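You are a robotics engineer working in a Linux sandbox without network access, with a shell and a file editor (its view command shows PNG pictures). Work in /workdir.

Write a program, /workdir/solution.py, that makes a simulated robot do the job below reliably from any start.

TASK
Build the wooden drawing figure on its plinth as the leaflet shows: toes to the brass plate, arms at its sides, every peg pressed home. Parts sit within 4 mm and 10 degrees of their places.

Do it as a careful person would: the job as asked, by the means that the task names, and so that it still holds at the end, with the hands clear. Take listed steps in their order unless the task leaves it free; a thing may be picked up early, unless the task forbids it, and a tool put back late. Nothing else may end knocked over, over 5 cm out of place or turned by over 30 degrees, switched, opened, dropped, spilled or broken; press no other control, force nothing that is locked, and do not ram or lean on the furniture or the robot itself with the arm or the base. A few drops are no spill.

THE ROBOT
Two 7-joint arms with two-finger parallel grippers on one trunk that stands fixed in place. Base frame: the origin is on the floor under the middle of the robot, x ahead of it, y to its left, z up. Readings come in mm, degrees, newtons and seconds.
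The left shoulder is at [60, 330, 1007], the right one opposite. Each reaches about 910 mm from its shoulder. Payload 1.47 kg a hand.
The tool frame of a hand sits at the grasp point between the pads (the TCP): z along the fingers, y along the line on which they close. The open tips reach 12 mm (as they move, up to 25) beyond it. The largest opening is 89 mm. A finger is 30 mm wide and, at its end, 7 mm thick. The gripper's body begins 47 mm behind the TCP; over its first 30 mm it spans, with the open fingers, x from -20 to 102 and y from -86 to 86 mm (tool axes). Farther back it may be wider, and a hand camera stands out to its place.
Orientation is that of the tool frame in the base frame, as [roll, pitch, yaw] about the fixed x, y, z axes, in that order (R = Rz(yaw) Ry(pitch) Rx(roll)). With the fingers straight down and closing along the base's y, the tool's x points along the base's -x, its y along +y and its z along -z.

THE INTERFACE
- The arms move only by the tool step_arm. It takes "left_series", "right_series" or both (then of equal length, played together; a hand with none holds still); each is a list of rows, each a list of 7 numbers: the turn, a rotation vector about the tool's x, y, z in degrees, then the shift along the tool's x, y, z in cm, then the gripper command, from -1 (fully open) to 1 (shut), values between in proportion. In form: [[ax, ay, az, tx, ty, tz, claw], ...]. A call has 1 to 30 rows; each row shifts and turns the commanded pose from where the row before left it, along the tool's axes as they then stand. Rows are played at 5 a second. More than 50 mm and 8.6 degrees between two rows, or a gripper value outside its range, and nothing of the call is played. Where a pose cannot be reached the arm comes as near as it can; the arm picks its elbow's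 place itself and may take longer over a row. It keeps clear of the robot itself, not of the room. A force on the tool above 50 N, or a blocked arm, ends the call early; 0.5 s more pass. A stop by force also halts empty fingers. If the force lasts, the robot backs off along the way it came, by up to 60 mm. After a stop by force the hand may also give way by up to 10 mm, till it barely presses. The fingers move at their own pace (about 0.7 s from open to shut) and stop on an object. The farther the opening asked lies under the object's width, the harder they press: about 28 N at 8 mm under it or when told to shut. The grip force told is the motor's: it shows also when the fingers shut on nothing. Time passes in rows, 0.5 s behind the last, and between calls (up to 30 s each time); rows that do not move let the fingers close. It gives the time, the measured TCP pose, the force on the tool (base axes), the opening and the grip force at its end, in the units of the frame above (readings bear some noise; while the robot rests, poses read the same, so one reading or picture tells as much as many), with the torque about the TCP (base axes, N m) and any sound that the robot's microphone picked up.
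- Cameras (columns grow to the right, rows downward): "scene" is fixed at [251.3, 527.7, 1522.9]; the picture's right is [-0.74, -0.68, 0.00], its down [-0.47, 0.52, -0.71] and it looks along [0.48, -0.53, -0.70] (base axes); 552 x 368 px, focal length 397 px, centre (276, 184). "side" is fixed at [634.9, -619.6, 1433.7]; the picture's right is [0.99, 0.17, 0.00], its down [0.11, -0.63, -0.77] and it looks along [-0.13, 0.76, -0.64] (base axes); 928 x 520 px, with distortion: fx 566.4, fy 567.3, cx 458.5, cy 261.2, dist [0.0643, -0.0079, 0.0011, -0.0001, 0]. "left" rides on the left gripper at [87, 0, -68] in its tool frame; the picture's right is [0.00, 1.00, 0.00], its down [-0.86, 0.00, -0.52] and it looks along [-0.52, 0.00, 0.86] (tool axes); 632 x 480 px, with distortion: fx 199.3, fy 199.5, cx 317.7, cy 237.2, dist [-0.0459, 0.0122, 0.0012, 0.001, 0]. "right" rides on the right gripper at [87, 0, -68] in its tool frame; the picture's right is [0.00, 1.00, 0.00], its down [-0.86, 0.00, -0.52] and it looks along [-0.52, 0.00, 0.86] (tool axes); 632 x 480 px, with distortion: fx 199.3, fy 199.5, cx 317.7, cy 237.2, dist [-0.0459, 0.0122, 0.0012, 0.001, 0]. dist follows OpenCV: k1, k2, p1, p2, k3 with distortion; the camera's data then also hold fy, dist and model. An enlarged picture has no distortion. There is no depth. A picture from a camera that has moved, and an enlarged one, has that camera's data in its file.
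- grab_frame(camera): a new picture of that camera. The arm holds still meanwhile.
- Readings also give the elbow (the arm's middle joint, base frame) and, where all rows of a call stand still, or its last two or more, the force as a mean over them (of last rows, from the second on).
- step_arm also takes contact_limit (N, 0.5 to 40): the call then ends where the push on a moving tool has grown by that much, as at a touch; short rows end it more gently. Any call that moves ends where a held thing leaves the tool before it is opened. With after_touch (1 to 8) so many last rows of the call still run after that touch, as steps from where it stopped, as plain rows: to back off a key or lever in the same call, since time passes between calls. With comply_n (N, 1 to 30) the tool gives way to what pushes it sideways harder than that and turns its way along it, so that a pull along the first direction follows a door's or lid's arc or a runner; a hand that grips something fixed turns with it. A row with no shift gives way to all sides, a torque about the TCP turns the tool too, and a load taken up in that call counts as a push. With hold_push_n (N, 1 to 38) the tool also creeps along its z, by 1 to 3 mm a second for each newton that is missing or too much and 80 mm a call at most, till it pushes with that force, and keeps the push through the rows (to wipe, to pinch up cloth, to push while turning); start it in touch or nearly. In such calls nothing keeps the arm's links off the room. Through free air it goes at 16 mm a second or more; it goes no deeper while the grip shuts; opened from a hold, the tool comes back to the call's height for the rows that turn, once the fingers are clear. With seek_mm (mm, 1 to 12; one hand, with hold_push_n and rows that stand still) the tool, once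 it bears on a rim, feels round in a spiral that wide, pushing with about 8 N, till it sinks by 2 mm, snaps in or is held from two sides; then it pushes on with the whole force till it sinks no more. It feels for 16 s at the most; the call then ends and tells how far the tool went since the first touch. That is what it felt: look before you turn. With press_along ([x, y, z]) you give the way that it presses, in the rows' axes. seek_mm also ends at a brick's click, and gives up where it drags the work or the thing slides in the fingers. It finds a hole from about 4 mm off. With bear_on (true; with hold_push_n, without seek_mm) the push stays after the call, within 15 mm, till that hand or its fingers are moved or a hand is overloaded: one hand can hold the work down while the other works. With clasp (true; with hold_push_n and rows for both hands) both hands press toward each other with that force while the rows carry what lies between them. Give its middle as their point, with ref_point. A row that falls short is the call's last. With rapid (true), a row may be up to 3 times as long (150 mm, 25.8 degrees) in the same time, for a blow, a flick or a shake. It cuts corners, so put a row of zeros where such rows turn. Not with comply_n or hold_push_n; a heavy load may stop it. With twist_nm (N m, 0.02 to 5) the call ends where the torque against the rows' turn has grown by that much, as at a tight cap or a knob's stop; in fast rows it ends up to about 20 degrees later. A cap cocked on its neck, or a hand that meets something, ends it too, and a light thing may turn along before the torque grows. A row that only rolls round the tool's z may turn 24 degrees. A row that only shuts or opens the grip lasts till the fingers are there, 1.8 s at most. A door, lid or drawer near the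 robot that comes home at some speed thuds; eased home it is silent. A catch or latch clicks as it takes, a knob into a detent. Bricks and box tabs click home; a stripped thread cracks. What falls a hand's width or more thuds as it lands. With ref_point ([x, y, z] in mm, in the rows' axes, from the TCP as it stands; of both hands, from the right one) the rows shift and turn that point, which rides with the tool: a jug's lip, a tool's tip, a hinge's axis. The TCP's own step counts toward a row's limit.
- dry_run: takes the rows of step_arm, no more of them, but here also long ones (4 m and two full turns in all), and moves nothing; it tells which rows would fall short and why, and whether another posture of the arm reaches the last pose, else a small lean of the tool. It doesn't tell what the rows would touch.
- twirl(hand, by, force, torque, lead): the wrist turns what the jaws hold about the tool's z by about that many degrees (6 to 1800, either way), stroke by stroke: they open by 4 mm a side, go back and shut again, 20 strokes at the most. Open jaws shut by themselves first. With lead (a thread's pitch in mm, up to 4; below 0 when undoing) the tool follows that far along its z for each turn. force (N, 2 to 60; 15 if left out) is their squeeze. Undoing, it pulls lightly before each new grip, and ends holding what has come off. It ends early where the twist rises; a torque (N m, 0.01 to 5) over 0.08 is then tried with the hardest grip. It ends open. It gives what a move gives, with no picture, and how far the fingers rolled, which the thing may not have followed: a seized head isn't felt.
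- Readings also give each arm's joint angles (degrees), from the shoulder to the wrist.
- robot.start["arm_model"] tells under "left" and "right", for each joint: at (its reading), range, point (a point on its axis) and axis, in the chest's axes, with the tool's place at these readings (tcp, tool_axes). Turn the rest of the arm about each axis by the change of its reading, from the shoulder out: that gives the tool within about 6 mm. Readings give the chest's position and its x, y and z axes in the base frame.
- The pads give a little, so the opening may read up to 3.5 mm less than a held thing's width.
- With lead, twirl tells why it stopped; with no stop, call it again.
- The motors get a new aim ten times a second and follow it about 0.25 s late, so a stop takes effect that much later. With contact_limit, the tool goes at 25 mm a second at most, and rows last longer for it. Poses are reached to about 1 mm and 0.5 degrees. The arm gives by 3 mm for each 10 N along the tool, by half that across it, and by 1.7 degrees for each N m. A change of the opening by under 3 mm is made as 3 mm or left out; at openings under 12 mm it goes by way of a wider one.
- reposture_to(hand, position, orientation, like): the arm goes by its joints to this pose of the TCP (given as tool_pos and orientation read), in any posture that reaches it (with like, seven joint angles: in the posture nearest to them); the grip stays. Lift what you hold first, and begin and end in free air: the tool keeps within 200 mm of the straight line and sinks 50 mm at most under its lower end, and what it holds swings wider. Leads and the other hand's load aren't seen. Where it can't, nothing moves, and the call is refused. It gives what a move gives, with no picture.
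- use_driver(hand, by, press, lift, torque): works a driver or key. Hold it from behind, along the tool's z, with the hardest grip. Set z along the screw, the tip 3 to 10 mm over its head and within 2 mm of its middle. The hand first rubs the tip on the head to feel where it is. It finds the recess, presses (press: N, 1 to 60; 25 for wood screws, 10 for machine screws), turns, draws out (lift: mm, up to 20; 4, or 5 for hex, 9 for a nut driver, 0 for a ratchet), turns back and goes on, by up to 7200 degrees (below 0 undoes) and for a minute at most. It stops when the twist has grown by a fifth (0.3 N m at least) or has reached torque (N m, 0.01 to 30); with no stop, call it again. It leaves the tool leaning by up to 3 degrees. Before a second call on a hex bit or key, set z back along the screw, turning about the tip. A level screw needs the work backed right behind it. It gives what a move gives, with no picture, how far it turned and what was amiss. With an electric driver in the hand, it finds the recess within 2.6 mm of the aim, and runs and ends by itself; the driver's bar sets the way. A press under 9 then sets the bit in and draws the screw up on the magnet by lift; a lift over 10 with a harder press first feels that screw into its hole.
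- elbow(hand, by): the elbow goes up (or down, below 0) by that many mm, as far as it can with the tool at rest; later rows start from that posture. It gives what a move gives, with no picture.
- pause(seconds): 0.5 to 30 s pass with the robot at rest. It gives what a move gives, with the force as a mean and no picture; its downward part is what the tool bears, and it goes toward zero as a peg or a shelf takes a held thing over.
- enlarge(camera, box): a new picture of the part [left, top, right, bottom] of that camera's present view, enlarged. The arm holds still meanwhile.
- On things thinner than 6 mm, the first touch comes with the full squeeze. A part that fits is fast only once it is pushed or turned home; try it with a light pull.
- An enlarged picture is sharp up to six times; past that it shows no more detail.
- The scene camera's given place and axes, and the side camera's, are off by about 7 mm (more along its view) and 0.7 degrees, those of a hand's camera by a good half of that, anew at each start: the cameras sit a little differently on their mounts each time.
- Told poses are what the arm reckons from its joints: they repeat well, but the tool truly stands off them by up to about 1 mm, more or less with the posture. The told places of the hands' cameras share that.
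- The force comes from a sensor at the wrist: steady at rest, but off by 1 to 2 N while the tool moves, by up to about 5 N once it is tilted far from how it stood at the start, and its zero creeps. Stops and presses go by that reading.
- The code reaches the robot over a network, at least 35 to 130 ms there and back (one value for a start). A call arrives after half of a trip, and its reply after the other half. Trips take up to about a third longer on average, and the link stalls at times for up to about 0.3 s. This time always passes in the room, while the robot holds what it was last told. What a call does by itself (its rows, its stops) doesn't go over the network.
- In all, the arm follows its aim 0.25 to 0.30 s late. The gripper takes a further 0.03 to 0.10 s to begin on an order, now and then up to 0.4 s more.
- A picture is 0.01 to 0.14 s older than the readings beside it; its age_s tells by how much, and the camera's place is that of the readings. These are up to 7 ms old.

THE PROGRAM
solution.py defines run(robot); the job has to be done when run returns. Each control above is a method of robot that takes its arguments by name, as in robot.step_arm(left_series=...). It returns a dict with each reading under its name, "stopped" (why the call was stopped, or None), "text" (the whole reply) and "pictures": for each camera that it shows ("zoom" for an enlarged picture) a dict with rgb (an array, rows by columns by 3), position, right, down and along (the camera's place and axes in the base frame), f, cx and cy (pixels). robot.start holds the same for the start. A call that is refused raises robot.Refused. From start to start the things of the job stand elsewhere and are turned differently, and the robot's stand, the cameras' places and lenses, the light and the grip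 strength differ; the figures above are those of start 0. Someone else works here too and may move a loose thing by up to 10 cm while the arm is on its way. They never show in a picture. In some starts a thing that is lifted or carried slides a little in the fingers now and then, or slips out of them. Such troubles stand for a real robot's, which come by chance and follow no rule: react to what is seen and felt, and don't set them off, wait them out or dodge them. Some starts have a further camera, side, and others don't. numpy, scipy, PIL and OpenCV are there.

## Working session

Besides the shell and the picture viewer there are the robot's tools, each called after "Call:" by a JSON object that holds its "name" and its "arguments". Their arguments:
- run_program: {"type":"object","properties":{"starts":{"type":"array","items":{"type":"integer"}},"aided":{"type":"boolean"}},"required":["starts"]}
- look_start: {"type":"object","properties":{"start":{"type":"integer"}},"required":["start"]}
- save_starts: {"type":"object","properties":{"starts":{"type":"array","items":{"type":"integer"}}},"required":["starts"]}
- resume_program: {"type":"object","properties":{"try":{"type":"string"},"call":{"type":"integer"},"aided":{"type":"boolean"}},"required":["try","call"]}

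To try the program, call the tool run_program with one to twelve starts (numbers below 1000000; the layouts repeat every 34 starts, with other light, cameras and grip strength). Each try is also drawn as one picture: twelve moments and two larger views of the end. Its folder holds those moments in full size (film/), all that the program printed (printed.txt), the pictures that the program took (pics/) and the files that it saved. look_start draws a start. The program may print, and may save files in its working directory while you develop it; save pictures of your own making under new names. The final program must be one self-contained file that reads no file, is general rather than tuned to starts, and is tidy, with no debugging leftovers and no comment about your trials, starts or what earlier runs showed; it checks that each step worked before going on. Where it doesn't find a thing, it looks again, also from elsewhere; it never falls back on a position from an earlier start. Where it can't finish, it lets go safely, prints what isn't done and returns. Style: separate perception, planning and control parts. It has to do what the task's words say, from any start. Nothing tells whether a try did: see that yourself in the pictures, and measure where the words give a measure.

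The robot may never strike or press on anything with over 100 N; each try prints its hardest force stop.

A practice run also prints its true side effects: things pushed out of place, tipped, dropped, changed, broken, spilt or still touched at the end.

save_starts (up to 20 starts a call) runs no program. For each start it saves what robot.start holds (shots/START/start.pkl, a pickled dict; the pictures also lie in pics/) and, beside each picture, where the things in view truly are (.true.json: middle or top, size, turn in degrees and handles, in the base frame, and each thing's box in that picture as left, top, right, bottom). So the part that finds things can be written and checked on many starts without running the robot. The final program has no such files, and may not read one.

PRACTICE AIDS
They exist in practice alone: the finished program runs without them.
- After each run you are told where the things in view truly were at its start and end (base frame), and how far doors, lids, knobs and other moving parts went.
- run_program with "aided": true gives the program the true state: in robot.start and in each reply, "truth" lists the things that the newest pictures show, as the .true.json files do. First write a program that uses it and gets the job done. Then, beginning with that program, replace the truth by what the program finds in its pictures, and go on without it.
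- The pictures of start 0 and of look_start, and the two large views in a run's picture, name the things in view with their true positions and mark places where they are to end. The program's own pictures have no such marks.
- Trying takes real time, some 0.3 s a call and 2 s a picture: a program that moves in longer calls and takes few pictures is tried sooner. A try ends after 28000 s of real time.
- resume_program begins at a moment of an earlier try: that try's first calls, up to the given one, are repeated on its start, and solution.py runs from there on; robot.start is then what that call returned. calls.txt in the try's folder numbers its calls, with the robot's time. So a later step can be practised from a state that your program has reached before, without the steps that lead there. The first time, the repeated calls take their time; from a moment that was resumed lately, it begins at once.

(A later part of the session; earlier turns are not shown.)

```bash
cd /workdir; cat src/30_robot.py src/60_space.py src/80_hand.py
```

```text
FULL_OPENING = 88.8
EYE = np.array([87.0, 0.0, -68.0])  # a hand camera's place in the tool frame
EYE_AXES = np.array([[0, 1, 0], [-0.8556, 0, -0.5176], [-0.5176, 0, 0.8556]])  # its right, down and along


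def fingertip(opening):
    """How far the fingers reach beyond the TCP; they swing on parallel links."""
    return np.sqrt(55 ** 2 - (opening / 2 - 8.5) ** 2) - 29.7


def finger_plates(opening):
    """The two pads and the plates behind them, as a shape to match in a picture."""
    tip, pieces = fingertip(opening), []
    for half_x, half_y, y, start, end in ((14.65, 1, 1.1, -38, -1.45), (16, 2.45, 4.55, -20, -0.2)):
        levels = [(tip + z, rectangle(half_x - less, half_y)) for z, less in ((start, 0), (end - 2.2, 0), (end, 1.8))]
        pieces += [Piece(levels, (0, sign * (opening / 2 + y)), (False, True)) for sign in (1, -1)]
    return Shape("fingers", pieces)


class Gripper:
    """The shape of a hand at one opening, in the tool frame."""

    def __init__(self, opening):
        pad, tip = opening / 2, fingertip(opening)
        corner = [np.interp(opening, (0, 20, 40, 60, FULL_OPENING), values)
                  for values in ((53, 61, 69, 77, 86), (-39, -42, -48, -55, -67))]
        plate = [(x, y, z) for x, z in ((15.5, tip - 38), (15.5, tip - 2), (13.5, tip)) for y in (pad, pad + 7)]
        backing = list(itertools.product([8], (pad + 7, pad + 13.5), (tip - 45, tip - 9)))
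        inner = [(15, y + dy, z + dz) for y, z in ((pad + 11.5, tip - 45), (20, -75)) for dy, dz in oval(8, 8, 8)]
        outer = [(7, *point) for point in ((pad + 13.5, tip - 33), corner, (corner[0], corner[1] - 14), (35, -90))]
        self.fingers = [Hull(np.concatenate([np.array(points) * [1, sign, 1], np.array(points) * [-1, sign, 1]]))
                        for points in (plate, backing, inner, outer) for sign in (1, -1)]
        self.hulls = self.fingers + self.palm()
        self.middle, self.radius = np.array([15.0, 0, -85]), 135
        self.points = np.concatenate([hull.skin(4 if n < 4 else 7) for n, hull in enumerate(self.fingers)]
                                     + [self.palm_points()])
        self.coarse = self.points[np.unique(np.round(self.points / 22), axis=0, return_index=True)[1]]

    @staticmethod
    @functools.cache
    def palm():
        body = [(x, y, z) for xs, z in (((-20, 30), -47), ((-37, 37), -150)) for x in xs for y in (-52, 52)]
        strut = [(x + d, y, z + d) for x, z in ((36, -120), (92, -90)) for d in (-7, 7) for y in (-8, 8)]
        return [Hull(body), Hull.box((-56, -30), (-25, 25), (-121, -80)), Hull(strut + [(30, 0, -128)]),
                Hull([(92 + dx, y, -82 + dz) for dx, dz in oval(21, 21, 8) for y in (-16, 16)]),
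                Hull([(*point, z) for point in oval(42, 42, 10) for z in (-150, -200)])]

    @classmethod
    @functools.cache
    def palm_points(cls):
        return np.concatenate([hull.skin(10) for hull in cls.palm()])

    @classmethod
    def at(cls, opening):
        return cls._made(int(round(min(max(opening, 0), FULL_OPENING - 1))))

    @classmethod
    @functools.cache
    def _made(cls, opening):
        return cls(opening)


def about(axis, angles):
    """Rotations about the y (1) or z (2) axis by an array of angles in radians."""
    i, j = (axis + 1) % 3, (axis + 2) % 3
    result = np.zeros(np.shape(angles) + (3, 3))
    result[..., axis, axis] = 1
    result[..., i, i] = result[..., j, j] = np.cos(angles)
    result[..., j, i] = np.sin(angles)
    result[..., i, j] = -result[..., j, i]
    return result


class Linkage:
    """The kinematics of one arm."""

    UPPER, FORE, HAND = np.array([[52.5, 0, 293], [-77.5, 0, 342.5], [-76, 0, 246.8]])
    FLIP = np.diag([-1.0, -1, 1])
    LIMITS = np.array([(-175, 175), (-116, 118), (-175, 175), (-3, 181), (-175, 175), (-95, 178), (-175, 175)], float)
    SOFTNESS = np.array([0.7, 0.9, 1.25, 1.15, 1.0, 1.4, 1.4]) * 1e-6  # of the joints, in radians for each N mm
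    RADII = np.array([75, 80, 70, 65, 75, 65, 55, 55, 68, 52, 48, 58, 52, 30, 42, 42, 24])  # of the balls that wrap it
    HAND_BALLS = np.array([(0, 0, -175), (0, 0, -115), (0, 0, -60), EYE + (3, 0, -14), (0, 48, -45), (0, -48, -45),
                           (0, 0, 0)])

    def __init__(self, side):
        self.shoulder = np.array([60.0, 330 if side == "left" else -330, 1007])
        self.signs = np.array([-1, 1, -1, 1, -1, 1, -1] if side == "left" else [1] * 7)

    def links(self, joints):
        """The rotations after joints 3, 4, 6 and 7, and the places of elbow, wrist and TCP."""
        a = np.moveaxis(np.radians(joints) * self.signs, -1, 0)
        upper = about(2, a[0]) @ about(1, a[1]) @ about(2, a[2])
        fore = upper @ about(1, a[3])
        hand = fore @ about(2, a[4]) @ about(1, a[5])
        elbow = self.shoulder + upper @ self.UPPER
        wrist = elbow + fore @ self.FORE
        return upper, fore, hand, hand @ about(2, a[6]) @ self.FLIP, elbow, wrist, wrist + hand @ self.HAND

    def tool(self, joints):
        links = self.links(joints)
        return pose(links[3], links[6])

    def balls(self, joints):
        """The middles of the balls that wrap the arm, for an array of postures."""
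        upper, fore, hand, tool, elbow, wrist, tcp = self.links(joints)
        base = np.zeros_like(elbow) + self.shoulder
        arm = [base - 140 * Z, base, base + upper @ [0, 0, 110], base + upper @ [15, 0, 200], elbow,
               elbow + fore @ [-70, 0, 80], elbow + fore @ [-77.5, 0, 170], elbow + fore @ [-77.5, 0, 255], wrist,
               wrist + hand @ [-76, 0, 5]]
        return np.concatenate([np.stack(arm, -2), tcp[..., None, :] + self.HAND_BALLS @ np.swapaxes(tool, -1, -2)], -2)

    def postures(self, target, margin=12.0, step=3.0):
        """Joint angles that reach a tool pose: one for each step of the last joint and each branch."""
        last = np.radians(np.arange(self.LIMITS[6, 0] + margin, self.LIMITS[6, 1] - margin, step))
        hand = target[:3, :3] @ self.FLIP @ about(2, -last)
        line = target[:3, 3] - hand @ self.HAND - self.shoulder
        upper, fore, span = np.linalg.norm(self.UPPER), np.linalg.norm(self.FORE), np.linalg.norm(line, axis=1)
        cosine = (span ** 2 - upper ** 2 - fore ** 2) / (2 * upper * fore)
        bend = np.arccos(np.clip(cosine, -1, 1)) + np.arctan2(*self.UPPER[::2]) - np.arctan2(*self.FORE[::2])
        line, local = unit(line), unit(about(1, -bend) @ self.UPPER + self.FORE)
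        along = np.sum(line * hand[:, :, 1], axis=1)
        across = hand[:, :, 1] - along[:, None] * line
        share = -local[:, 2] * along / (np.linalg.norm(across, axis=1) * np.abs(local[:, 0]) + 1e-9)
        keep = np.tile(np.nonzero((np.abs(cosine) < 1) & (np.abs(share) < 1))[0], 2)
        last, hand, bend, line, local, across, share = (v[keep] for v in (last, hand, bend, line, local, across, share))
        sign = np.repeat([1, -1], len(keep) // 2)
        out = share[:, None] * unit(across) + (sign * np.sqrt(1 - share ** 2))[:, None] * np.cross(line, unit(across))
        z = local[:, 2:] * line + np.abs(local[:, :1]) * out
        x = local[:, :1] * line - np.sign(local[:, :1]) * local[:, 2:] * out
        forearm = np.stack([x, np.cross(z, x), z], -1)
        arm, wrist = forearm @ about(1, -bend), np.swapaxes(forearm, 1, 2) @ hand
        roll, pitch = np.arctan2(-wrist[:, 0, 1], wrist[:, 1, 1]), np.arctan2(-wrist[:, 2, 0], wrist[:, 2, 2])
        joints = np.concatenate([np.stack([
            np.arctan2(flip * arm[:, 1, 2], flip * arm[:, 0, 2]), flip * np.arccos(np.clip(arm[:, 2, 2], -1, 1)),
            np.arctan2(flip * arm[:, 2, 1], -flip * arm[:, 2, 0]), bend, roll, pitch, last], 1) for flip in (1, -1)])
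        joints = np.degrees(joints) * self.signs
        return joints[self.slack(joints) > margin]

    def slack(self, joints):
        """How far the joint that is nearest to one of its ends is from it."""
        return np.minimum(joints - self.LIMITS[:, 0], self.LIMITS[:, 1] - joints).min(-1)

    def jacobian(self, joints):
        *_, tool, _, _, tcp = self.links(joints + np.vstack([np.zeros(7), np.eye(7) * 0.01]))
        return np.c_[tcp[1:] - tcp[0], to_rotvec(tool[1:] @ tool[0].T)].T / np.radians(0.01)

    def follow(self, joints, target):
        """The posture that results when the tool is led straight to a pose nearby; None where it can't follow."""
        scale = np.array([1, 1, 1, 200, 200, 200])
        for _ in range(40):
            now = self.tool(joints)
            error = np.r_[target[:3, 3] - now[:3, 3], to_rotvec(target[:3, :3] @ now[:3, :3].T)] * scale
            size = np.linalg.norm(error)
            if size < 0.2:
                return joints
            jacobian = self.jacobian(joints) * scale[:, None]
            step = jacobian.T @ np.linalg.solve(jacobian @ jacobian.T + 100 * np.eye(6), error * min(1, 30 / size))
            joints = joints + np.degrees(step)
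            if self.slack(joints) < 6:
                break
        return None

    def give(self, joints, force, at):
        """The shift and the rotation vector by which the tool gives way to a force that acts at a point."""
        tool, jacobian = self.tool(joints), self.jacobian(joints)
        moment = np.cross(at - tool[:3, 3], force)
        motion = jacobian @ (self.SOFTNESS * (jacobian.T @ np.r_[force, moment]))
        lengthwise = tool[:3, 2] * (tool[:3, 2] @ force)
        return motion[:3] + 0.32 * lengthwise + 0.18 * (force - lengthwise), motion[3:] + 2.6e-5 * moment


LINKAGES = {side: Linkage(side) for side in SIDES}


# ======================================================================================================================
# PLANNING
# ======================================================================================================================

class Relief:
    """The height of all that stands on the table, seen from above in cells of 1 mm."""

    CORNER, SIZE, COARSE = np.array([200, -700]), (850, 1400), 5

    def __init__(self, things):
        self.heights = np.full(self.SIZE, TABLE, np.float32)
        self.heights[970 - self.CORNER[0]:] = 1010  # the furniture behind the table
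        self._grown = {}
        for thing in things:
            for hull in thing.shape.hulls:
                self._add(hull, thing.pose)

    def _add(self, hull, frame):
        corners = place(frame, hull.corners)[:, :2] - self.CORNER
        low = np.clip(corners.min(0).astype(int) - 1, 0, self.SIZE)
        high = np.clip(corners.max(0).astype(int) + 3, 0, self.SIZE)
        cells = np.stack(np.meshgrid(*map(np.arange, low, high), indexing="ij"), -1) + self.CORNER
        origins = place(inverse(frame), np.dstack([cells, np.zeros(cells.shape[:2])]))
        bottom, top = hull.span(origins, frame[2, :3], 0.2)
        window = self.heights[low[0]:high[0], low[1]:high[1]]
        np.maximum(window, np.where(top > bottom, top, 0), out=window, casting="unsafe")

    def headroom(self, points, margin):
        """How high each point is over all that lies within a margin beside it."""
        cell = 1 if margin < 10 else self.COARSE
        if margin not in self._grown:
            pooled = cv2.dilate(self.heights, np.ones((cell, cell), np.uint8))[::cell, ::cell]
            offsets = np.arange(-int(margin / cell), int(margin / cell) + 1) * cell
            self._grown[margin] = cv2.dilate(pooled, (np.hypot(*np.meshgrid(offsets, offsets)) <= margin).astype(np.uint8))
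        heights = self._grown[margin]
        rows, columns = (np.clip((points[..., n] - self.CORNER[n]) / cell + 0.5, 0, heights.shape[n] - 1).astype(np.int32)
                         for n in (0, 1))
        return points[..., 2] - heights[rows, columns]


def awkwardness(side, joints):
    """A cost for postures: low for a high elbow and for joints that are far from their ends."""
    linkage = LINKAGES[side]
    elbow = linkage.links(joints)[4]
    return ((1300 - elbow[..., 2]) / 120 + (joints[..., 0] / 110) ** 2 + (joints[..., 2] / 90) ** 2
            + 0.4 * (joints[..., 4] / 90) ** 2 + (np.maximum(0, 40 - linkage.slack(joints)) / 14) ** 2
            + (np.maximum(0, 58 - joints[..., 3]) / 12) ** 2 + (np.maximum(0, joints[..., 5] - 110) / 12) ** 2)


class Space:
    """Where one arm is free to be, given the things on the table, the other arm and what the hand carries."""

    BERTH = 22  # kept around the hand on its way through the air
    POST = np.array([30.0, 0.0])

    def __init__(self, side, relief, other_joints=None, opening=FULL_OPENING, load=None):
        self.side, self.linkage, self.relief = side, LINKAGES[side], relief
        self.other_balls = None if other_joints is None else LINKAGES[other(side)].balls(other_joints)
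        self.hand = np.concatenate([Gripper.at(opening).coarse] + ([] if load is None else [load]))

    def arm_clear(self, joints):
        """Whether the links keep off the room, the other arm and each other."""
        balls, radii = self.linkage.balls(joints), Linkage.RADII
        links, sizes = balls[..., 3:10, :], radii[3:10]
        clear = ((self.relief.headroom(links, 60) > sizes + 8) & (self.relief.headroom(links, 85) > sizes / 2)).all(-1)
        clear &= (np.linalg.norm(balls[..., 2:, :2] - self.POST, axis=-1) > radii[2:] + 70).all(-1)
        clear &= (gaps(balls[..., 8:, :], radii[8:], balls[..., :4, :], radii[:4]) > 0).all((-1, -2))
        clear &= (gaps(balls[..., 11:, :], radii[11:], balls[..., 4:7, :], radii[4:7]) > 0).all((-1, -2))
        if self.other_balls is not None:
            clear &= (gaps(balls, radii, self.other_balls, radii) > 25).all((-1, -2))
        return clear

    def rise_needed(self, tool):
        """How far the hand has to go up from a pose to be in free air."""
        return max(0.0, self.BERTH + 3 - self.relief.headroom(place(tool, self.hand), self.BERTH + 5).min())

    def clear(self, joints):
        *_, tool, _, _, tcp = self.linkage.links(joints)
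        points = tcp[..., None, :] + self.hand @ np.swapaxes(tool, -1, -2)
        return self.arm_clear(joints) & (self.relief.headroom(points, self.BERTH).min(-1) > self.BERTH - 5)

    def posture(self, target, near=None, rise=0.0):
        """The best posture for a tool pose, as it stands a given height over the pose, and its cost."""
        joints = self.linkage.postures(target)
        joints = joints[self.arm_clear(joints)]
        costs = awkwardness(self.side, joints)
        if near is not None:
            costs = costs + (((joints - near) / [90, 90, 90, 120, 150, 150, 200]) ** 2).sum(-1)
        for n in np.argsort(costs)[:6:2]:
            above = self.linkage.follow(joints[n], shifted(target, rise * Z)) if rise else joints[n]
            if above is not None and self.arm_clear(above) and np.abs(above - joints[n]).max() < 30 + rise / 3:
                return above, costs[n]
        return None, np.inf

    def passable(self, a, b):
        count = int(np.abs((b - a) * [1, 1, 1, 1, 0.6, 0.6, 0.3]).max() / 1.5) + 2
        return self.clear(np.linspace(a, b, count + 1)[1:-1]).all()

    def route(self, start, goal, random):
        """Postures to pass through on straight lines in joint space; None where no way is found."""
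        if self.passable(start, goal):
            return [goal]
        trees = [[start]], [[goal]]
        for attempt in range(600):
            grown, far = trees[attempt % 2], trees[1 - attempt % 2]
            branch = grown[random.integers(len(grown)) if attempt > 40 else 0]
            if attempt % 4 < 2:
                shift = random.normal(0, 50, 3) + (-40, 0, 90)
                node = self.linkage.follow(branch[-1], shifted(self.linkage.tool(branch[-1]), shift))
            else:
                node = branch[-1] + (far[0][0] - branch[-1]) * random.uniform(0, 0.6) + random.normal(0, 15, 7)
            if node is None or self.linkage.slack(node) < 8 or not self.clear(node) or not self.passable(branch[-1], node):
                continue
            grown.append(branch + [node])
            for twig in (far[0], far[-1]):
                if self.passable(node, twig[-1]):
                    path = grown[-1] + twig[::-1]
                    return self._straightened(path[::-1] if attempt % 2 else path)
        return None

    def _straightened(self, path):
        result, here = [], 0
        while here < len(path) - 1:
            here = next(n for n in range(len(path) - 1, here, -1) if n == here + 1 or self.passable(path[here], path[n]))
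            result.append(path[here])
        return result


def gaps(a, a_radii, b, b_radii):
    return np.linalg.norm(a[..., :, None, :] - b[..., None, :, :], axis=-1) - a_radii[:, None] - b_radii


# ======================================================================================================================
# CONTROL
# ======================================================================================================================

class Setback(Exception):
    """A step did not go as planned; the job looks again and tries anew."""


class Link:
    """The calls to the robot, with the newest readings and a count of the snaps heard."""

    def __init__(self, robot):
        self.robot = robot
        self.readings = dict(robot.start)
        self.snaps = 0

    def call(self, name, **arguments):
        reply = getattr(self.robot, name)(**arguments)
        self.readings.update(reply)
        self.snaps += sum(line.count("snap") for line in reply["text"].splitlines() if line.startswith("heard"))
        return reply


class Hand:
    """One arm with its gripper. Rows are relative, so the pose last commanded is kept here."""

    def __init__(self, link, side):
        self.link, self.side, self.linkage = link, side, LINKAGES[side]
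        self.aim = self.tool
        self.claw = 1 - 2 * min(self.opening / FULL_OPENING, 1)
        self.held = None  # the thing in the fingers
        self.hold = None  # its pose in the tool frame

    def _reading(self, name):
        return np.array(self.link.readings[f"{self.side}_{name}"], float)

    @property
    def tool(self):
        roll, pitch, yaw = self._reading("orientation")
        return pose(turn(Z, yaw) @ turn(Y, pitch) @ turn(X, roll), self._reading("tool_pos"))

    @property
    def joints(self):
        return self._reading("joint angles")

    @property
    def opening(self):
        return float(self._reading("opening"))

    @property
    def force(self):
        return self._reading("ft_force")

    def _play(self, rows, **options):
        rows = [[float(value) for value in (*row, self.claw)] for row in rows]
        return self.link.call("step_arm", **{f"{self.side}_series": rows}, **options)["stopped"]

    def rest(self, rows=1):
        self._play([np.zeros(6)] * rows)

    def grip(self, opening):
        self.claw = float(np.clip(1 - 2 * opening / FULL_OPENING, -1, 1))
        self.rest()

    def glide(self, target, step=25.0, **options):
        """Moves the aim on a straight line, by at most so many mm a row. Gives the reason if the arm was stopped."""
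        start = self.aim
        spin, shift = to_rotvec(start[:3, :3].T @ target[:3, :3]), target[:3, 3] - start[:3, 3]
        count = int(max(np.linalg.norm(shift) / step, np.degrees(np.linalg.norm(spin)) / 4)) + 1
        rows = [np.r_[np.degrees(spin), (start[:3, :3] @ from_rotvec(spin * n / count)).T @ shift / 10] / count
                for n in range(count)] + [np.zeros(6)]
        for first in range(0, len(rows), 30):
            stopped = self._play(rows[first:first + 30], **options)
            if stopped:
                self.rest(2)
                self.aim = self.tool
                return stopped
        self.aim = target
        return None

    def move(self, target, step=25.0, **options):
        """Goes straight to a pose through free air, and checks that it got there."""
        stopped = self.glide(target, step, **options)
        distance, angle = apart(self.tool, target)
        if stopped or distance > 3 or angle > 2:
            self.aim = self.tool
            raise Setback(f"the {self.side} hand was held up: {stopped or 'out of reach'}")

    def swing(self, joints):
        """Goes to a posture on a straight line in joint space, in stages short enough to stay on that line."""
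        start = self.joints
        count = int(np.abs((joints - start) / [60, 50, 70, 60, 110, 70, 200]).max()) + 1
        for stage in np.linspace(start, joints, count + 1)[1:]:
            target = self.linkage.tool(stage)
            r = target[:3, :3]
            pitch = np.arctan2(-r[2, 0], np.hypot(r[0, 0], r[1, 0]))
            angles = np.degrees([np.arctan2(r[2, 1], r[2, 2]), pitch, np.arctan2(r[1, 0], r[0, 0])])
            try:
                stopped = self.link.call("reposture_to", hand=self.side, position=target[:3, 3].tolist(),
                                         orientation=angles.tolist(), like=stage.tolist())["stopped"]
            except self.link.robot.Refused as refusal:
                raise Setback(f"the {self.side} arm refused a posture: {refusal}") from None
            self.aim = target
            if stopped or apart(self.tool, target)[0] > 5:
                self.rest(2)
                self.aim = self.tool
                raise Setback(f"the {self.side} arm was held up: {stopped}")
```

```bash
cd /workdir; cat src/40_view.py src/42_fit.py
```

```text
# ======================================================================================================================
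# PERCEPTION
# ======================================================================================================================

@dataclass(eq=False)
class Thing:
    shape: Shape
    pose: np.ndarray
    base: "Thing" = None  # the thing that it is seated in
    seat: np.ndarray = None  # its pose there

    @property
    def middle(self):
        return place(self.pose, self.shape.middle)


@dataclass(eq=False)
class Mount:
    """How a camera really sits on its hand, as a correction to the place that is told."""
    correction: np.ndarray = field(default_factory=lambda: np.eye(4))


class View:
    """An enlarged, undistorted picture from a hand camera, with the grippers as they stood when it was taken."""

    def __init__(self, picture, mount, grippers):
        self.told = pose(np.stack([picture[axis] for axis in ("right", "down", "along")], 1), picture["position"])
        self.mount, self.grippers = mount, grippers
        self.correction = np.eye(4)  # for the error of the arm in this posture
        self.f, self.centre = float(picture["f"]), np.array([picture["cx"], picture["cy"]], float) - 0.5
        self.size = np.array(picture["rgb"].shape[1::-1])
        self.colours = tones(picture["rgb"])
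        self.tensor = edge_tensor(self.colours)
        self.grain = float(np.sqrt(np.median(self.tensor[::4, ::4, 0] + self.tensor[::4, ::4, 2])))

    @property
    def frame(self):
        return self.told @ self.mount.correction @ self.correction

    @property
    def eye(self):
        return self.frame[:3, 3]

    def project(self, points):
        local = place(inverse(self.frame), points)
        return self.centre + self.f * local[..., :2] / np.maximum(local[..., 2:], 1)

    def shows(self, points, border=4):
        pixels = self.project(points)
        return ((pixels > border) & (pixels < self.size - 1 - border)).all(-1)

    def scale(self, point):
        """Pixels for each mm at a point."""
        return self.f / max(place(inverse(self.frame), point)[2], 1)


def tones(rgb):
    """Lightness and two kinds of hue, on a logarithmic scale, so that differences don't depend on the light."""
    red, green, blue = cv2.split(np.log(rgb.astype(np.float32) + 20))
    return cv2.merge([(red + green + blue) / 3, red - blue, 2 * green - red - blue])


def edge_tensor(colours, blur=0.9):
    """The products xx, xy and yy of the picture's slopes, summed over its channels."""
    smooth = cv2.GaussianBlur(colours, (0, 0), blur)
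    dx, dy = (cv2.Sobel(smooth, cv2.CV_32F, *order, scale=1 / 8) for order in ((1, 0), (0, 1)))
    return cv2.merge([cv2.transform(a * b, np.float32([[1, 1, 0.3]])) for a, b in ((dx, dx), (dx, dy), (dy, dy))])


def edge_strength(tensor, nx, ny):
    """How clearly the picture shows an edge with a given normal."""
    xx, xy, yy = tensor[..., 0], tensor[..., 1], tensor[..., 2]
    across = np.maximum(xx * nx ** 2 + 2 * xy * nx * ny + yy * ny ** 2, 0)
    return np.maximum(np.sqrt(across) - np.sqrt(np.maximum(xx + yy - across, 0)), 0)


def sample(image, pixels):
    return cv2.remap(image, pixels.astype(np.float32), None, cv2.INTER_LINEAR, borderMode=cv2.BORDER_REPLICATE)


def hidden(points, eye, things, margin):
    """Which points have one of the things between them and the eye."""
    result = np.zeros(len(points), bool)
    for thing in things:
        back = inverse(thing.pose)
        origins, local_eye = place(back, points), place(back, eye)
        rays = unit(local_eye - origins)
        if not passes_near(origins, rays, thing.shape, margin).any():
            continue
        for hull in thing.shape.hulls:
            near = np.nonzero(passes_near(origins, rays, hull, margin) & ~result)[0]
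            if len(near):
                entry, leave = hull.span(origins[near], rays[near], margin)
                distance = np.linalg.norm(local_eye - origins[near], axis=1)
                result[near] = (entry < leave) & (leave > 1 + 3 * max(margin, 0)) & (leave < distance)
    return result


def passes_near(origins, rays, solid, margin):
    offsets = solid.middle - origins
    along = np.maximum(np.sum(offsets * rays, axis=1), 0)
    return np.sum(offsets ** 2, axis=1) - along ** 2 < (solid.radius + max(margin, 0)) ** 2


def outline(shape, eye, count):
    """Samples of the edges of a shape that show from an eye in its own frame: points and directions along them."""
    rays = unit(eye - shape.points)
    a, b = np.sum(shape.face_a * rays, axis=1), np.sum(shape.face_b * rays, axis=1)
    rim = a * b < 0
    chosen = np.nonzero(rim | shape.creased & (np.minimum(a, b) > 0.2))[0]
    weights = shape.lengths[chosen] * np.linalg.norm(np.cross(shape.tangents[chosen], rays[chosen]), axis=1)
    total = np.cumsum(weights * np.where(rim[chosen] | shape.marked[chosen], 1, 0.6))
    count = int(min(count, total[-1] / 0.8))
    chosen = chosen[np.searchsorted(total, (np.arange(count) + 0.5) * total[-1] / count)]
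    for n, hull in enumerate(shape.hulls):
        entry, leave = hull.span(shape.points[chosen], rays[chosen], 0.15)
        chosen = chosen[(shape.owners[chosen] == n) | (entry >= leave) | (leave < 0.6)]
    round_rim = unit(np.cross(shape.face_a[chosen] + shape.face_b[chosen], rays[chosen]))
    return shape.points[chosen], np.where(shape.creased[chosen, None], shape.tangents[chosen], round_rim), total[-1] / count


class Trace:
    """The edges of one thing that one view should show."""

    def __init__(self, thing, view, others, count=150):
        self.thing, self.view = thing, view
        points, tangents, self.spacing = outline(thing.shape, place(inverse(thing.pose), view.eye), count)
        world = place(thing.pose, points)
        keep = view.shows(world)
        covers = [cover for cover in others if cover is not thing]
        keep[keep] = ~hidden(world[keep], view.eye, covers, 0.3)
        if thing.shape.name != "fingers":
            keep[keep] = ~hidden(world[keep], view.eye, view.grippers, 1.0)
        self.points, self.tangents = points[keep], tangents[keep]

    def __len__(self):
        return len(self.points)

    def search(self, reach):
        """For each sample: its normal in the picture, and the offset and clearness of the best edge within reach (px)."""
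        view, frame = self.view, self.thing.pose
        pixels = view.project(place(frame, self.points))
        along = unit(view.project(place(frame, self.points + 0.1 * self.tangents)) - pixels)
        normals = along[:, ::-1] * [1, -1]
        step = max(0.5, reach / 24)
        offsets = np.arange(-int(reach / step) - 1, int(reach / step) + 2) * step
        line = pixels[:, None] + offsets[:, None] * normals[:, None]
        tensor = sum(sample(view.tensor, line + side * along[:, None]) for side in (-1.2, 0, 1.2)) / 3
        strength = edge_strength(tensor, normals[:, :1], normals[:, 1:])
        before, middle, after = strength[:, :-2], strength[:, 1:-1], strength[:, 2:]
        clearness = np.where((middle >= before) & (middle > after), middle ** 2 / (middle ** 2 + (2 * view.grain) ** 2), 0)
        best = np.argmax(clearness * middle ** 0.3 * np.exp(-(offsets[1:-1] / reach) ** 2), axis=1)
        before, middle, after, clearness = (v[np.arange(len(best)), best] for v in (before, middle, after, clearness))
        fraction = np.clip(0.5 * (before - after) / np.minimum(before - 2 * middle + after, -1e-9), -0.5, 0.5)
        return normals, offsets[best + 1] + step * fraction, clearness

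    def equations(self, reach):
        """How the offsets change with the thing's and with the camera's pose; the offsets; their weights."""
        view, scale = self.view, self.view.scale(self.thing.middle)
        reach = max(reach * scale, 1.5)
        normals, offsets, clearness = self.search(reach)
        world = place(self.thing.pose, self.points)
        local = place(inverse(view.frame), world)
        slope = np.c_[normals, -np.sum(normals * local[:, :2], axis=1) / local[:, 2]] * view.f / local[:, 2:]
        pull = slope @ view.frame[:3, :3].T
        weights = (clearness / (1 + (3 * offsets / reach) ** 2) * min(1, self.spacing / 3) / (0.4 ** 2 + (0.25 * scale) ** 2))
        return (np.c_[pull, np.cross(world - self.thing.middle, pull)], -np.c_[slope, np.cross(local, slope)],
                offsets, weights)

    def matches(self, tolerance):
        """For each sample, from 0 to 1, how well the picture bears it out."""
        tolerance = np.hypot(tolerance * self.view.scale(self.thing.middle), 0.7)
        _, offsets, clearness = self.search(1.6 * tolerance)
        return clearness * np.exp(-0.5 * (offsets / tolerance) ** 4)


def traces(things, views, others, count=150):
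    found = [Trace(thing, view, others, count) for thing in things for view in views
             if view.shows(thing.middle, -thing.shape.radius * view.scale(thing.middle))]
    return [trace for trace in found if len(trace) > 5]


def agreement(thing, views, others, tolerance=0.5):
    """The share of a thing's edges that the pictures bear out; things that hardly show get little."""
    found = [trace.matches(tolerance) for trace in traces([thing], views, others)]
    return float(sum(matches.sum() for matches in found) / (sum(map(len, found)) + 8))


@dataclass
class Tie:
    """What is known of a thing's pose beforehand: a pose on a parent (or in the room), and its play along own axes."""
    thing: Thing
    expected: np.ndarray
    play: tuple  # three lengths and three angles
    parent: Thing = None
    axes: np.ndarray = field(default_factory=lambda: np.eye(3))  # those of the play, in the expected frame

    def equations(self):
        expected = self.expected if self.parent is None else self.parent.pose @ self.expected
        at = self.thing.pose[:3, 3]
        error = np.r_[expected[:3, 3] - at, to_rotvec(expected[:3, :3] @ self.thing.pose[:3, :3].T)]
        weigh = np.kron(np.eye(2), (expected[:3, :3] @ self.axes).T) / np.r_[self.play[:3], np.radians(self.play[3:])][:, None]
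        blocks = [(self.thing, 1)] + ([] if self.parent is None else [(self.parent, -1)])
        return [(thing, sign * weigh @ carried(at - thing.middle)) for thing, sign in blocks], weigh @ error


def carried(lever):
    """How a shift and a turn of a body move a frame at the end of a lever."""
    result = np.eye(6)
    result[:3, 3:] = np.cross(lever, np.eye(3))
    return result


class Adjustment:
    """Moves things, and within their play the cameras, till the models' edges lie on the pictures' edges."""

    ARM_PLAY = np.r_[[0.7] * 3, np.radians([0.1] * 3)]
    MOUNT_PLAY = np.r_[[3.0] * 3, np.radians([0.35] * 3)]

    def __init__(self, things, views, others=(), ties=(), loose_views=(), mounts=(), fixed=()):
        self.things, self.views, self.others, self.ties = list(things), list(views), list(others), list(ties)
        self.fixed = list(fixed)  # pairs of a thing that is surely in its place and the view that shows it
        self.cameras = [(view, self.ARM_PLAY) for view in loose_views] + [(mount, self.MOUNT_PLAY) for mount in mounts]
        unknowns = self.things + [camera for camera, _ in self.cameras]
        self.columns = {unknown: slice(6 * n, 6 * n + 6) for n, unknown in enumerate(unknowns)}
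        self.size = 6 * len(unknowns)

    def run(self, reaches=(3, 2, 1.5, 1, 0.8, 0.8), count=150):
        for n, reach in enumerate(reaches):
            if n % 3 == 0:
                found = traces(self.things, self.views, self.things + self.others, count)
                found += [Trace(thing, view, [], 300) for thing, view in self.fixed]
            self._step(found, reach)
        return self

    def _step(self, found, reach):
        self.matrix, self.vector = np.zeros((self.size, self.size)), np.zeros(self.size)
        for trace in found:
            by_thing, by_camera, offsets, weights = trace.equations(reach)
            root = np.sqrt(weights)[:, None]
            self._add([(trace.thing, by_thing * root), (trace.view, by_camera * root),
                       (trace.view.mount, by_camera * root)], offsets * root[:, 0])
        for tie in self.ties:
            self._add(*tie.equations())
        for camera, play in self.cameras:
            self._add([(camera, np.diag(1 / play))], -np.r_[camera.correction[:3, 3], to_rotvec(camera.correction[:3, :3])] / play)
        for thing in self.things:
            self._add([(thing, np.diag([1, 1, 1] + [thing.shape.radius] * 3) / 4)], np.zeros(6))
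        change = np.linalg.solve(self.matrix, self.vector)
        for thing in self.things:
            shift, spin = np.split(change[self.columns[thing]], 2)
            rotation = from_rotvec(spin) @ thing.pose[:3, :3]
            thing.pose = pose(rotation, thing.middle + shift - rotation @ thing.shape.middle)
        for camera, _ in self.cameras:
            shift, spin = np.split(change[self.columns[camera]], 2)
            camera.correction = camera.correction @ pose(from_rotvec(spin), shift)

    def _add(self, blocks, errors):
        blocks = [(self.columns[unknown], block) for unknown, block in blocks if unknown in self.columns]
        for rows, a in blocks:
            self.vector[rows] += a.T @ errors
            for columns, b in blocks:
                self.matrix[rows, columns] += a.T @ b
```

```bash
cd /workdir; cat src/44_search.py src/46_scene.py
```

```text
class Ground:
    """Several views laid onto level planes, with their tones taken relative to those of the table."""

    CORNER, CELL, SIZE = np.array([340.0, -680.0]), 2.0, (320, 680)
    HEIGHTS = TABLE + np.array([9, 15, 23, 33, 45])

    def __init__(self, views):
        self.views = views
        self.cells = self.CORNER + self.CELL * np.moveaxis(np.indices(self.SIZE), 0, -1)
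        points = self._plane(TABLE)[::4, ::4]
        self.table_tones = []
        for view in views:
            colours = sample(view.colours, view.project(points))[view.shows(points)]
            self.table_tones.append(np.median(colours[colours[:, 1] >= np.percentile(colours[:, 1], 65)], axis=0))

    def _plane(self, z):
        return np.dstack([self.cells, np.full(self.SIZE, z)])

    def _layers(self, images, z):
        points = self._plane(z)
        layers = np.array([sample(image, view.project(points)) for view, image in zip(self.views, images)])
        layers[~np.array([view.shows(points, 1) for view in self.views])] = np.nan
        return layers

    def tones(self, z):
        """The median over the views; black where none shows the place."""
        layers = np.sort(self._layers([view.colours - tone for view, tone in zip(self.views, self.table_tones)], z), axis=0)
        counts = np.isfinite(layers).sum(0, keepdims=True)
        return np.nan_to_num(np.take_along_axis(layers, np.maximum(counts - 1, 0) // 2, 0)[0], nan=-2)

    def rectangles(self, feature, half_x, half_y, headings, count):
        """The best places for a rectangle that is full of a feature while its surroundings are not."""
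        feature, cell = cv2.resize(feature, None, fx=0.5, fy=0.5, interpolation=cv2.INTER_AREA), 2 * self.CELL
        reach = int((np.hypot(half_x, half_y) + 30) / cell)
        offsets = cell * np.moveaxis(np.mgrid[-reach:reach + 1, -reach:reach + 1], 0, -1)
        scores = []
        for angle in headings:
            outside = (np.abs(offsets @ turn(Z, angle)[:2, :2]) - (half_x, half_y)).max(-1)
            inner, ring = np.clip(0.5 - outside / cell, 0, 1), np.clip(2.5 - np.abs(outside - 9) / cell, 0, 1)
            scores.append(cv2.filter2D(feature, -1, inner / inner.sum() - ring / ring.sum()))
        scores, middles = np.array(scores), self.cells[::2, ::2] + self.CELL / 2
        for _ in range(count):
            n, row, column = np.unravel_index(np.argmax(scores), scores.shape)
            yield pose(turn(Z, headings[n]), [*middles[row, column], TABLE])
            scores[:, np.linalg.norm(middles - middles[row, column], axis=-1) < 0.9 * (half_x + half_y)] = -1

    def lightness(self, known):
        """For each of several heights, how much lighter than the table the wood is there, leaving out what is known."""
        images = []
        for view, tone in zip(self.views, self.table_tones):
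            light, hue, green = cv2.split(view.colours - np.float32(tone))
            wooden = (np.abs(green) < 0.3) & (light > -0.6) & ((hue > -0.5 * tone[1]) | (light > 0.1))
            weight = cv2.GaussianBlur(np.float32(wooden), (0, 0), 25) + 0.05
            image = np.where(wooden, light - cv2.GaussianBlur(light * wooden, (0, 0), 25) / weight, -0.15)
            image = np.clip(image, -0.3, 0.3).astype(np.float32)
            for thing in known + view.grippers:
                for hull in thing.shape.hulls[(1 + (thing.shape is PLINTH)) * (thing.shape in BASES):]:
                    corners = place(thing.pose, hull.corners)
                    if place(inverse(view.frame), corners)[:, 2].min() > 20:
                        cv2.fillConvexPoly(image, cv2.convexHull(np.int32(view.project(corners))), np.nan)
            images.append(image)
        layers = [self._layers(images, z) for z in self.HEIGHTS]
        return [(np.nansum(layer, 0) - 0.02) / (np.isfinite(layer).sum(0) + 0.7) for layer in layers]

    def blobs(self, lightness, width):
        """The middles of light patches of about a given width, the clearest first."""
        sigma = 0.3 * width / self.CELL
        response = np.array([cv2.GaussianBlur(layer, (0, 0), sigma) - cv2.GaussianBlur(layer, (0, 0), 2 * sigma)
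                             for layer in lightness], np.float32)
        best = response.max(0)
        size = 2 * int(0.3 * width / self.CELL) + 1
        rows, columns = np.nonzero((best == cv2.dilate(best, np.ones((size, size), np.uint8))) & (best > 0.01))
        points = np.c_[self.cells[rows, columns], self.HEIGHTS[response.argmax(0)[rows, columns]] - 5]
        return points[np.argsort(-best[rows, columns])]


def spread_directions(count):
    n = np.arange(count) + 0.5
    z, angle = 1 - 2 * n / count, n * np.pi * (3 - np.sqrt(5))
    return np.c_[np.sqrt(1 - z ** 2) * np.cos(angle), np.sqrt(1 - z ** 2) * np.sin(angle), z]


class Templates:
    """The outlines of one shape from all sides, to find it near a place however it is turned."""

    POINTS, BINS, WINDOW = 40, 12, 8

    def __init__(self, shape):
        self.shape, self.cell = shape, max(1.2, shape.radius / 15)
        self.directions = spread_directions(300)
        self.points, self.tangents = np.zeros((2, len(self.directions), self.POINTS, 3))
        for n, direction in enumerate(self.directions):
            points, tangents, _ = outline(shape, shape.middle + 1000 * direction, 150)
            chosen = np.linspace(0, len(points) - 1, self.POINTS).astype(int)
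            self.points[n], self.tangents[n] = points[chosen] - shape.middle, tangents[chosen]
        spins = np.radians(np.arange(0, 360 / shape.symmetry, 15) if shape.symmetry else [0])
        axes = np.array([turn_onto(Z, axis) for axis in spread_directions(220 if shape.symmetry else 400)])
        self.rotations = (axes[:, None] @ about(2, spins)).reshape(-1, 3, 3)
        self.rest = -(self.rotations[:, 2] @ (shape.corners - shape.middle).T).min(1)

    @classmethod
    @functools.cache
    def of(cls, shape):
        return cls(shape)

    def _responses(self, view, centre, axes, known):
        """For each direction, how clearly an edge shows in each cell of a small map around a place."""
        half = int(self.shape.radius / self.cell) + self.WINDOW + 2
        size, fine = 2 * half + 1, 2 * int(np.ceil(view.scale(centre) * self.cell / 2))

        def grid(factor):
            steps = ((np.arange(size * factor) + 0.5) / factor - 0.5 - half) * self.cell
            return centre + steps[:, None, None] * axes[1] + steps[:, None] * axes[0]

        colours = cv2.resize(sample(view.colours, view.project(grid(fine))), (2 * size,) * 2, interpolation=cv2.INTER_AREA)
        tensor = edge_tensor(colours - cv2.GaussianBlur(colours, (0, 0), 2.5), 0.7)
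        cells = grid(1).reshape(-1, 3)
        unseen = hidden(cells + 6 * axes[2], view.eye, known + view.grippers, 1.0) | ~view.shows(cells)
        responses = []
        for angle in np.arange(self.BINS) * np.pi / self.BINS:
            strength = cv2.dilate(edge_strength(tensor, np.cos(angle), np.sin(angle)), np.ones((2, 2), np.uint8))[1::2, 1::2]
            responses.append(np.where(unseen.reshape(size, size), 0.3, strength ** 2 / (strength ** 2 + 0.02 ** 2)))
        return np.uint8(255 * np.array(responses)), half

    def _scores(self, view, centre, known):
        """For each rotation and each shift across the line of sight, how well the outline matches."""
        sight = unit(view.eye - centre)
        axes = turn_onto(Z, sight).T
        responses, half = self._responses(view, centre, axes, known)
        nearest = np.argmax(sight @ self.rotations @ self.directions.T, axis=1)
        onto = np.swapaxes(axes[:2] @ self.rotations, 1, 2)
        cells = np.round(self.points[nearest] @ onto / self.cell).astype(int) + half - self.WINDOW
        along = self.tangents[nearest] @ onto
        bins = np.round(np.arctan2(along[..., 0], -along[..., 1]) / np.pi * self.BINS).astype(int) % self.BINS
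        windows = np.lib.stride_tricks.sliding_window_view(responses, (2 * self.WINDOW + 1,) * 2, (1, 2))
        scores = np.zeros((len(cells), *windows.shape[-2:]), np.uint16)
        for n in range(self.POINTS):
            scores += windows[bins[:, n], cells[:, n, 1], cells[:, n, 0]]
        return scores / np.float32(255 * self.POINTS), axes

    def guesses(self, centre, views, known, count):
        """The likeliest poses near a place, all different, each with its score."""
        maps = [self._scores(view, centre, known) for view in views]
        promising = np.argsort(-sum(scores.max((1, 2)) for scores, _ in maps))[:200]
        shifts = np.moveaxis(np.mgrid[-7:8, -7:8, -4:5], 0, -1).reshape(-1, 3)
        total = 0
        for scores, axes in maps:
            columns, rows = np.clip(np.round(axes[:2] @ shifts.T).astype(int) + self.WINDOW, 0, 2 * self.WINDOW)
            total = total + scores[promising][:, rows, columns] / len(maps)
        middles = centre + shifts * self.cell
        total[middles[:, 2] < TABLE + self.rest[promising, None] - 2 * self.cell] = 0
        found = []
        for n in np.argsort(-total.max(1)):
            rotation, middle = self.rotations[promising[n]], middles[np.argmax(total[n])]
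            frame = pose(rotation, middle - rotation @ self.shape.middle)
            if all(unlike(self.shape, frame, taken)[1] > 28 for _, taken in found):
                found.append((float(total[n].max()), frame))
            if len(found) == count:
                break
        return found


def likenesses(shape, frame, near):
    """The poses in which a shape looks as it does in a given one; of a round shape's, the nearest to another pose."""
    if shape.symmetry:
        return [frame @ pose(turn(Z, 360 * n / shape.symmetry)) for n in range(shape.symmetry)]
    return [pose(turn_onto(near[:3, 2], frame[:3, 2]) @ near[:3, :3], frame[:3, 3])]


def unlike(shape, a, b):
    """How far a shape's middle is shifted, and by what angle it is turned, between two poses."""
    return (np.linalg.norm(place(a, shape.middle) - place(b, shape.middle)),
            min(apart(like, b)[1] for like in likenesses(shape, a, b)))


def best_views(point, views, known, count):
    """The views that show a place largest, with nothing known in the way."""
    probes = point + 8 * np.array([X, -X, Y, -Y, Z])
    shares = [(view.shows(probes, 10) & ~hidden(probes, view.eye, known + view.grippers, 0)).mean() for view in views]
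    ranked = sorted(zip(shares, views), key=lambda pair: -pair[0] * pair[1].scale(point))
    return [view for share, view in ranked if share > 0.5][:count]


def match_near(shape, centre, views, known, tries=5):
    """The pose near a place in which a shape best fits the views, as a thing, with its agreement."""
    views = best_views(centre, views, known, 5)
    best = 0.0, None
    if not views:
        return best
    guesses = Templates.of(shape).guesses(centre, views[:4], known, tries)
    for score, frame in guesses:
        if score > max(0.45, 0.88 * guesses[0][0]):
            thing = Thing(shape, frame)
            Adjustment([thing], views, known).run((3, 3, 2.5, 2, 2, 1.5, 1.2, 1, 1), 80)
            best = max(best, (agreement(thing, views, known, 0.6), thing), key=lambda pair: pair[0])
    return best


def tie_of(thing):
    """What is known of a thing's pose from the way in which it stands."""
    if thing.shape in BASES or thing.shape is LEAFLET:
        return Tie(thing, seat(*thing.pose[:2, 3], TABLE, heading(thing.pose)), (30, 30, 0.2, 0.05, 0.05, 20))
    if thing.base is None:
        return Tie(thing, thing.pose.copy(), (3, 3, 3, 6, 6, 6))
    play = 0.4 if thing.shape.pegs else 3
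    return Tie(thing, thing.seat, (play, play, 0.6, 1.2, 1.2, 10), thing.base)


def settle(things, views, others=(), reaches=(3, 2, 1.5, 1, 0.8, 0.8), **freedoms):
    return Adjustment(things, views, others, [tie_of(thing) for thing in things], **freedoms).run(reaches)


def overlap(a, b):
    """How deeply two things reach into each other."""
    if np.linalg.norm(a.middle - b.middle) > a.shape.radius + b.shape.radius:
        return 0.0
    points = place(inverse(b.pose) @ a.pose, np.vstack([a.shape.skin[::3], a.shape.middle]))
    return max(hull.depth(points).max() for hull in b.shape.hulls)


class Scene:
    """All that is known to be on the table."""

    def __init__(self, plinth, boards, leaflet):
        self.plinth, self.boards, self.leaflet = plinth, boards, leaflet
        self.figure = {"plinth": plinth}  # the places of the figure that are filled
        self.loose = []

    def things(self, without=()):
        everything = [*self.figure.values(), *self.boards, *self.loose, self.leaflet]
        return [thing for thing in everything if thing is not None and thing not in without]

    def missing(self):
        """The kinds of the parts that are neither built in nor seen, the largest first."""
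        shapes = [shape for _, shape, _, _ in STEPS]
        for thing in self.things():
            if thing.shape in shapes:
                shapes.remove(thing.shape)
        return sorted(shapes, key=lambda shape: -shape.radius)


class Survey:
    """Reads a scene from pictures of the whole table."""

    ROUGH = (14, 10, 8, 6, 4, 3, 2, 2, 1.5)
    GREY, BROWN, PAPER = (-0.25, -0.49, -0.1), (-0.5, -0.02, -0.18), (0.2, -0.33, -0.09)  # tones, against the table's
    LIKELY, FOUND, SURE = 0.33, 0.42, 0.66  # agreements

    def __init__(self, views):
        self.views, self.ground = views, Ground(views)
        self.tones = self.ground.tones(TABLE + BOARD_TOP)

    def _like(self, tone):
        return np.exp(-0.5 * np.sum(((self.tones - tone) / (0.25, 0.15, 0.07)) ** 2, axis=-1))

    def _best(self, shape, frames, others=()):
        """The best fitting of several guesses, with its agreement."""
        things = [Thing(shape, frame) for frame in frames]
        for thing in things:
            settle([thing], self.views, others, self.ROUGH)
        return max(((agreement(thing, self.views, others, 1.0), thing) for thing in things), key=lambda pair: pair[0])

    def fixtures(self, mounts=(), fingers=()):
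        """The plinth, the boards and the leaflet. Mounts that are given are calibrated on them."""
        slabs = [Thing(LEG_BOARD, frame) for frame in self.ground.rectangles(self._like(self.GREY), 85, 85, range(0, 90, 3), 2)]
        settle(slabs, self.views, reaches=self.ROUGH, mounts=mounts, fixed=fingers)
        turns = [pose(turn(Z, angle)) for angle in range(0, 360, 90)]
        racks = [max((Thing(TRUNK_BOARD, slab.pose @ quarter) for quarter in turns), key=self._rack_agreement) for slab in slabs]
        trunk = max(racks, key=self._rack_agreement)
        legs = max((Thing(LEG_BOARD, slabs[1 - racks.index(trunk)].pose @ quarter) for quarter in turns), key=self._filling)
        boards = [board for board in (legs, trunk) if agreement(board, self.views, [], 1.5) > 0.4]
        score, plinth = self._best(PLINTH, map(self._toward_plate, self.ground.rectangles(
            self._like(self.BROWN), 60, 50, range(0, 180, 4), 2)), boards)
        if score < 0.4 or len(boards) < 2:
            return None
        strips = self.ground.rectangles(self._like(self.PAPER), 210, 20, range(-120, -58, 2), 3)
        _, leaflet = self._best(LEAFLET, [strip @ seat(x, 68, 0) for strip in strips for x in range(-45, 46, 18)], boards)
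        return Scene(plinth, boards, leaflet)

    def _rack_agreement(self, board):
        arms = [Thing(shape, board.pose @ where) for shape, _, where in PACKING if shape is ARM]
        return agreement(board, self.views, arms, 2.0)

    def _filling(self, board):
        """How well the holes of a board and the parts that should stand in them show."""
        parts = [Thing(shape, board.pose @ where) for shape, base, where in PACKING if base is board.shape]
        return agreement(board, self.views, [], 1.2) + 0.1 * sum(agreement(part, self.views, [], 1.5) for part in parts)

    def _toward_plate(self, frame):
        """Of the plinth's two ways round, that with the light brass plate at its front."""
        def brassiness(candidate):
            plate = place(candidate, [(x, y, 0) for x in range(-18, 19, 3) for y in (-45, -42, -39)])
            tones = sample(self.tones, (plate[None, :, 1::-1] - Ground.CORNER[::-1]) / Ground.CELL)[0]
            return np.mean(tones @ [1, 0.5, 1])

        return max((frame, frame @ pose(turn(Z, 180))), key=brassiness)

    def seated(self, shape, base, where, known):
        """The part in a seat, if the pictures show it there."""
        views = best_views(place(base.pose @ where, shape.middle), self.views, [], 6)
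        swings = (0, -25, 25, -50, 50) if shape is ARM or shape is FOOT or shape is CHEST else (0,)
        for swing in swings:
            part = Thing(shape, base.pose @ where @ seat(0, 0, 0, swing), base, where @ seat(0, 0, 0, swing))
            settle([part], views, known, (3, 2, 1.5, 1.5, 1, 1))
            distance, angle = apart(part.pose, base.pose @ part.seat)
            score = agreement(part, views, known, 0.8)
            if score > self.FOUND and distance < 6 and lean(part.pose) < 6:
                part.seat = inverse(base.pose) @ seat(*place(base.pose, where[:3, 3]), heading(part.pose))
                return part
        return None

    def packed_parts(self, scene):
        for shape, base_shape, where in PACKING:
            if shape in scene.missing():
                board = next(board for board in scene.boards if board.shape is base_shape)
                scene.loose += filter(None, [self.seated(shape, board, where, scene.things())])

    def strays(self, scene, depth):
        """Guesses at the parts that lie about, the best first, from so many light patches for each kind."""
        lightness = self.ground.lightness(scene.things())
        known, wanted, guesses = scene.things(), scene.missing(), []
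        for shape in dict.fromkeys(wanted):
            blobs = (blob for blob in self.ground.blobs(lightness, shape.girth) if not covered(blob, known))
            for blob in itertools.islice(blobs, depth):
                score, part = match_near(shape, blob, self.views, known) if shape in wanted else (0, None)
                if score > self.LIKELY and all(overlap(part, thing) < 4 for thing in known):
                    guesses.append((score, part))
                    if score > self.SURE:
                        known.append(part)
                        wanted.remove(shape)
        distinct = []
        for _, part in sorted(guesses, key=lambda guess: -guess[0]):
            if all(overlap(part, taken) < 4 for taken in distinct):
                distinct.append(part)
        return distinct


def covered(point, things):
    return any(hull.depth(place(inverse(thing.pose), point)) > 0 for thing in things for hull in thing.shape.hulls)
```

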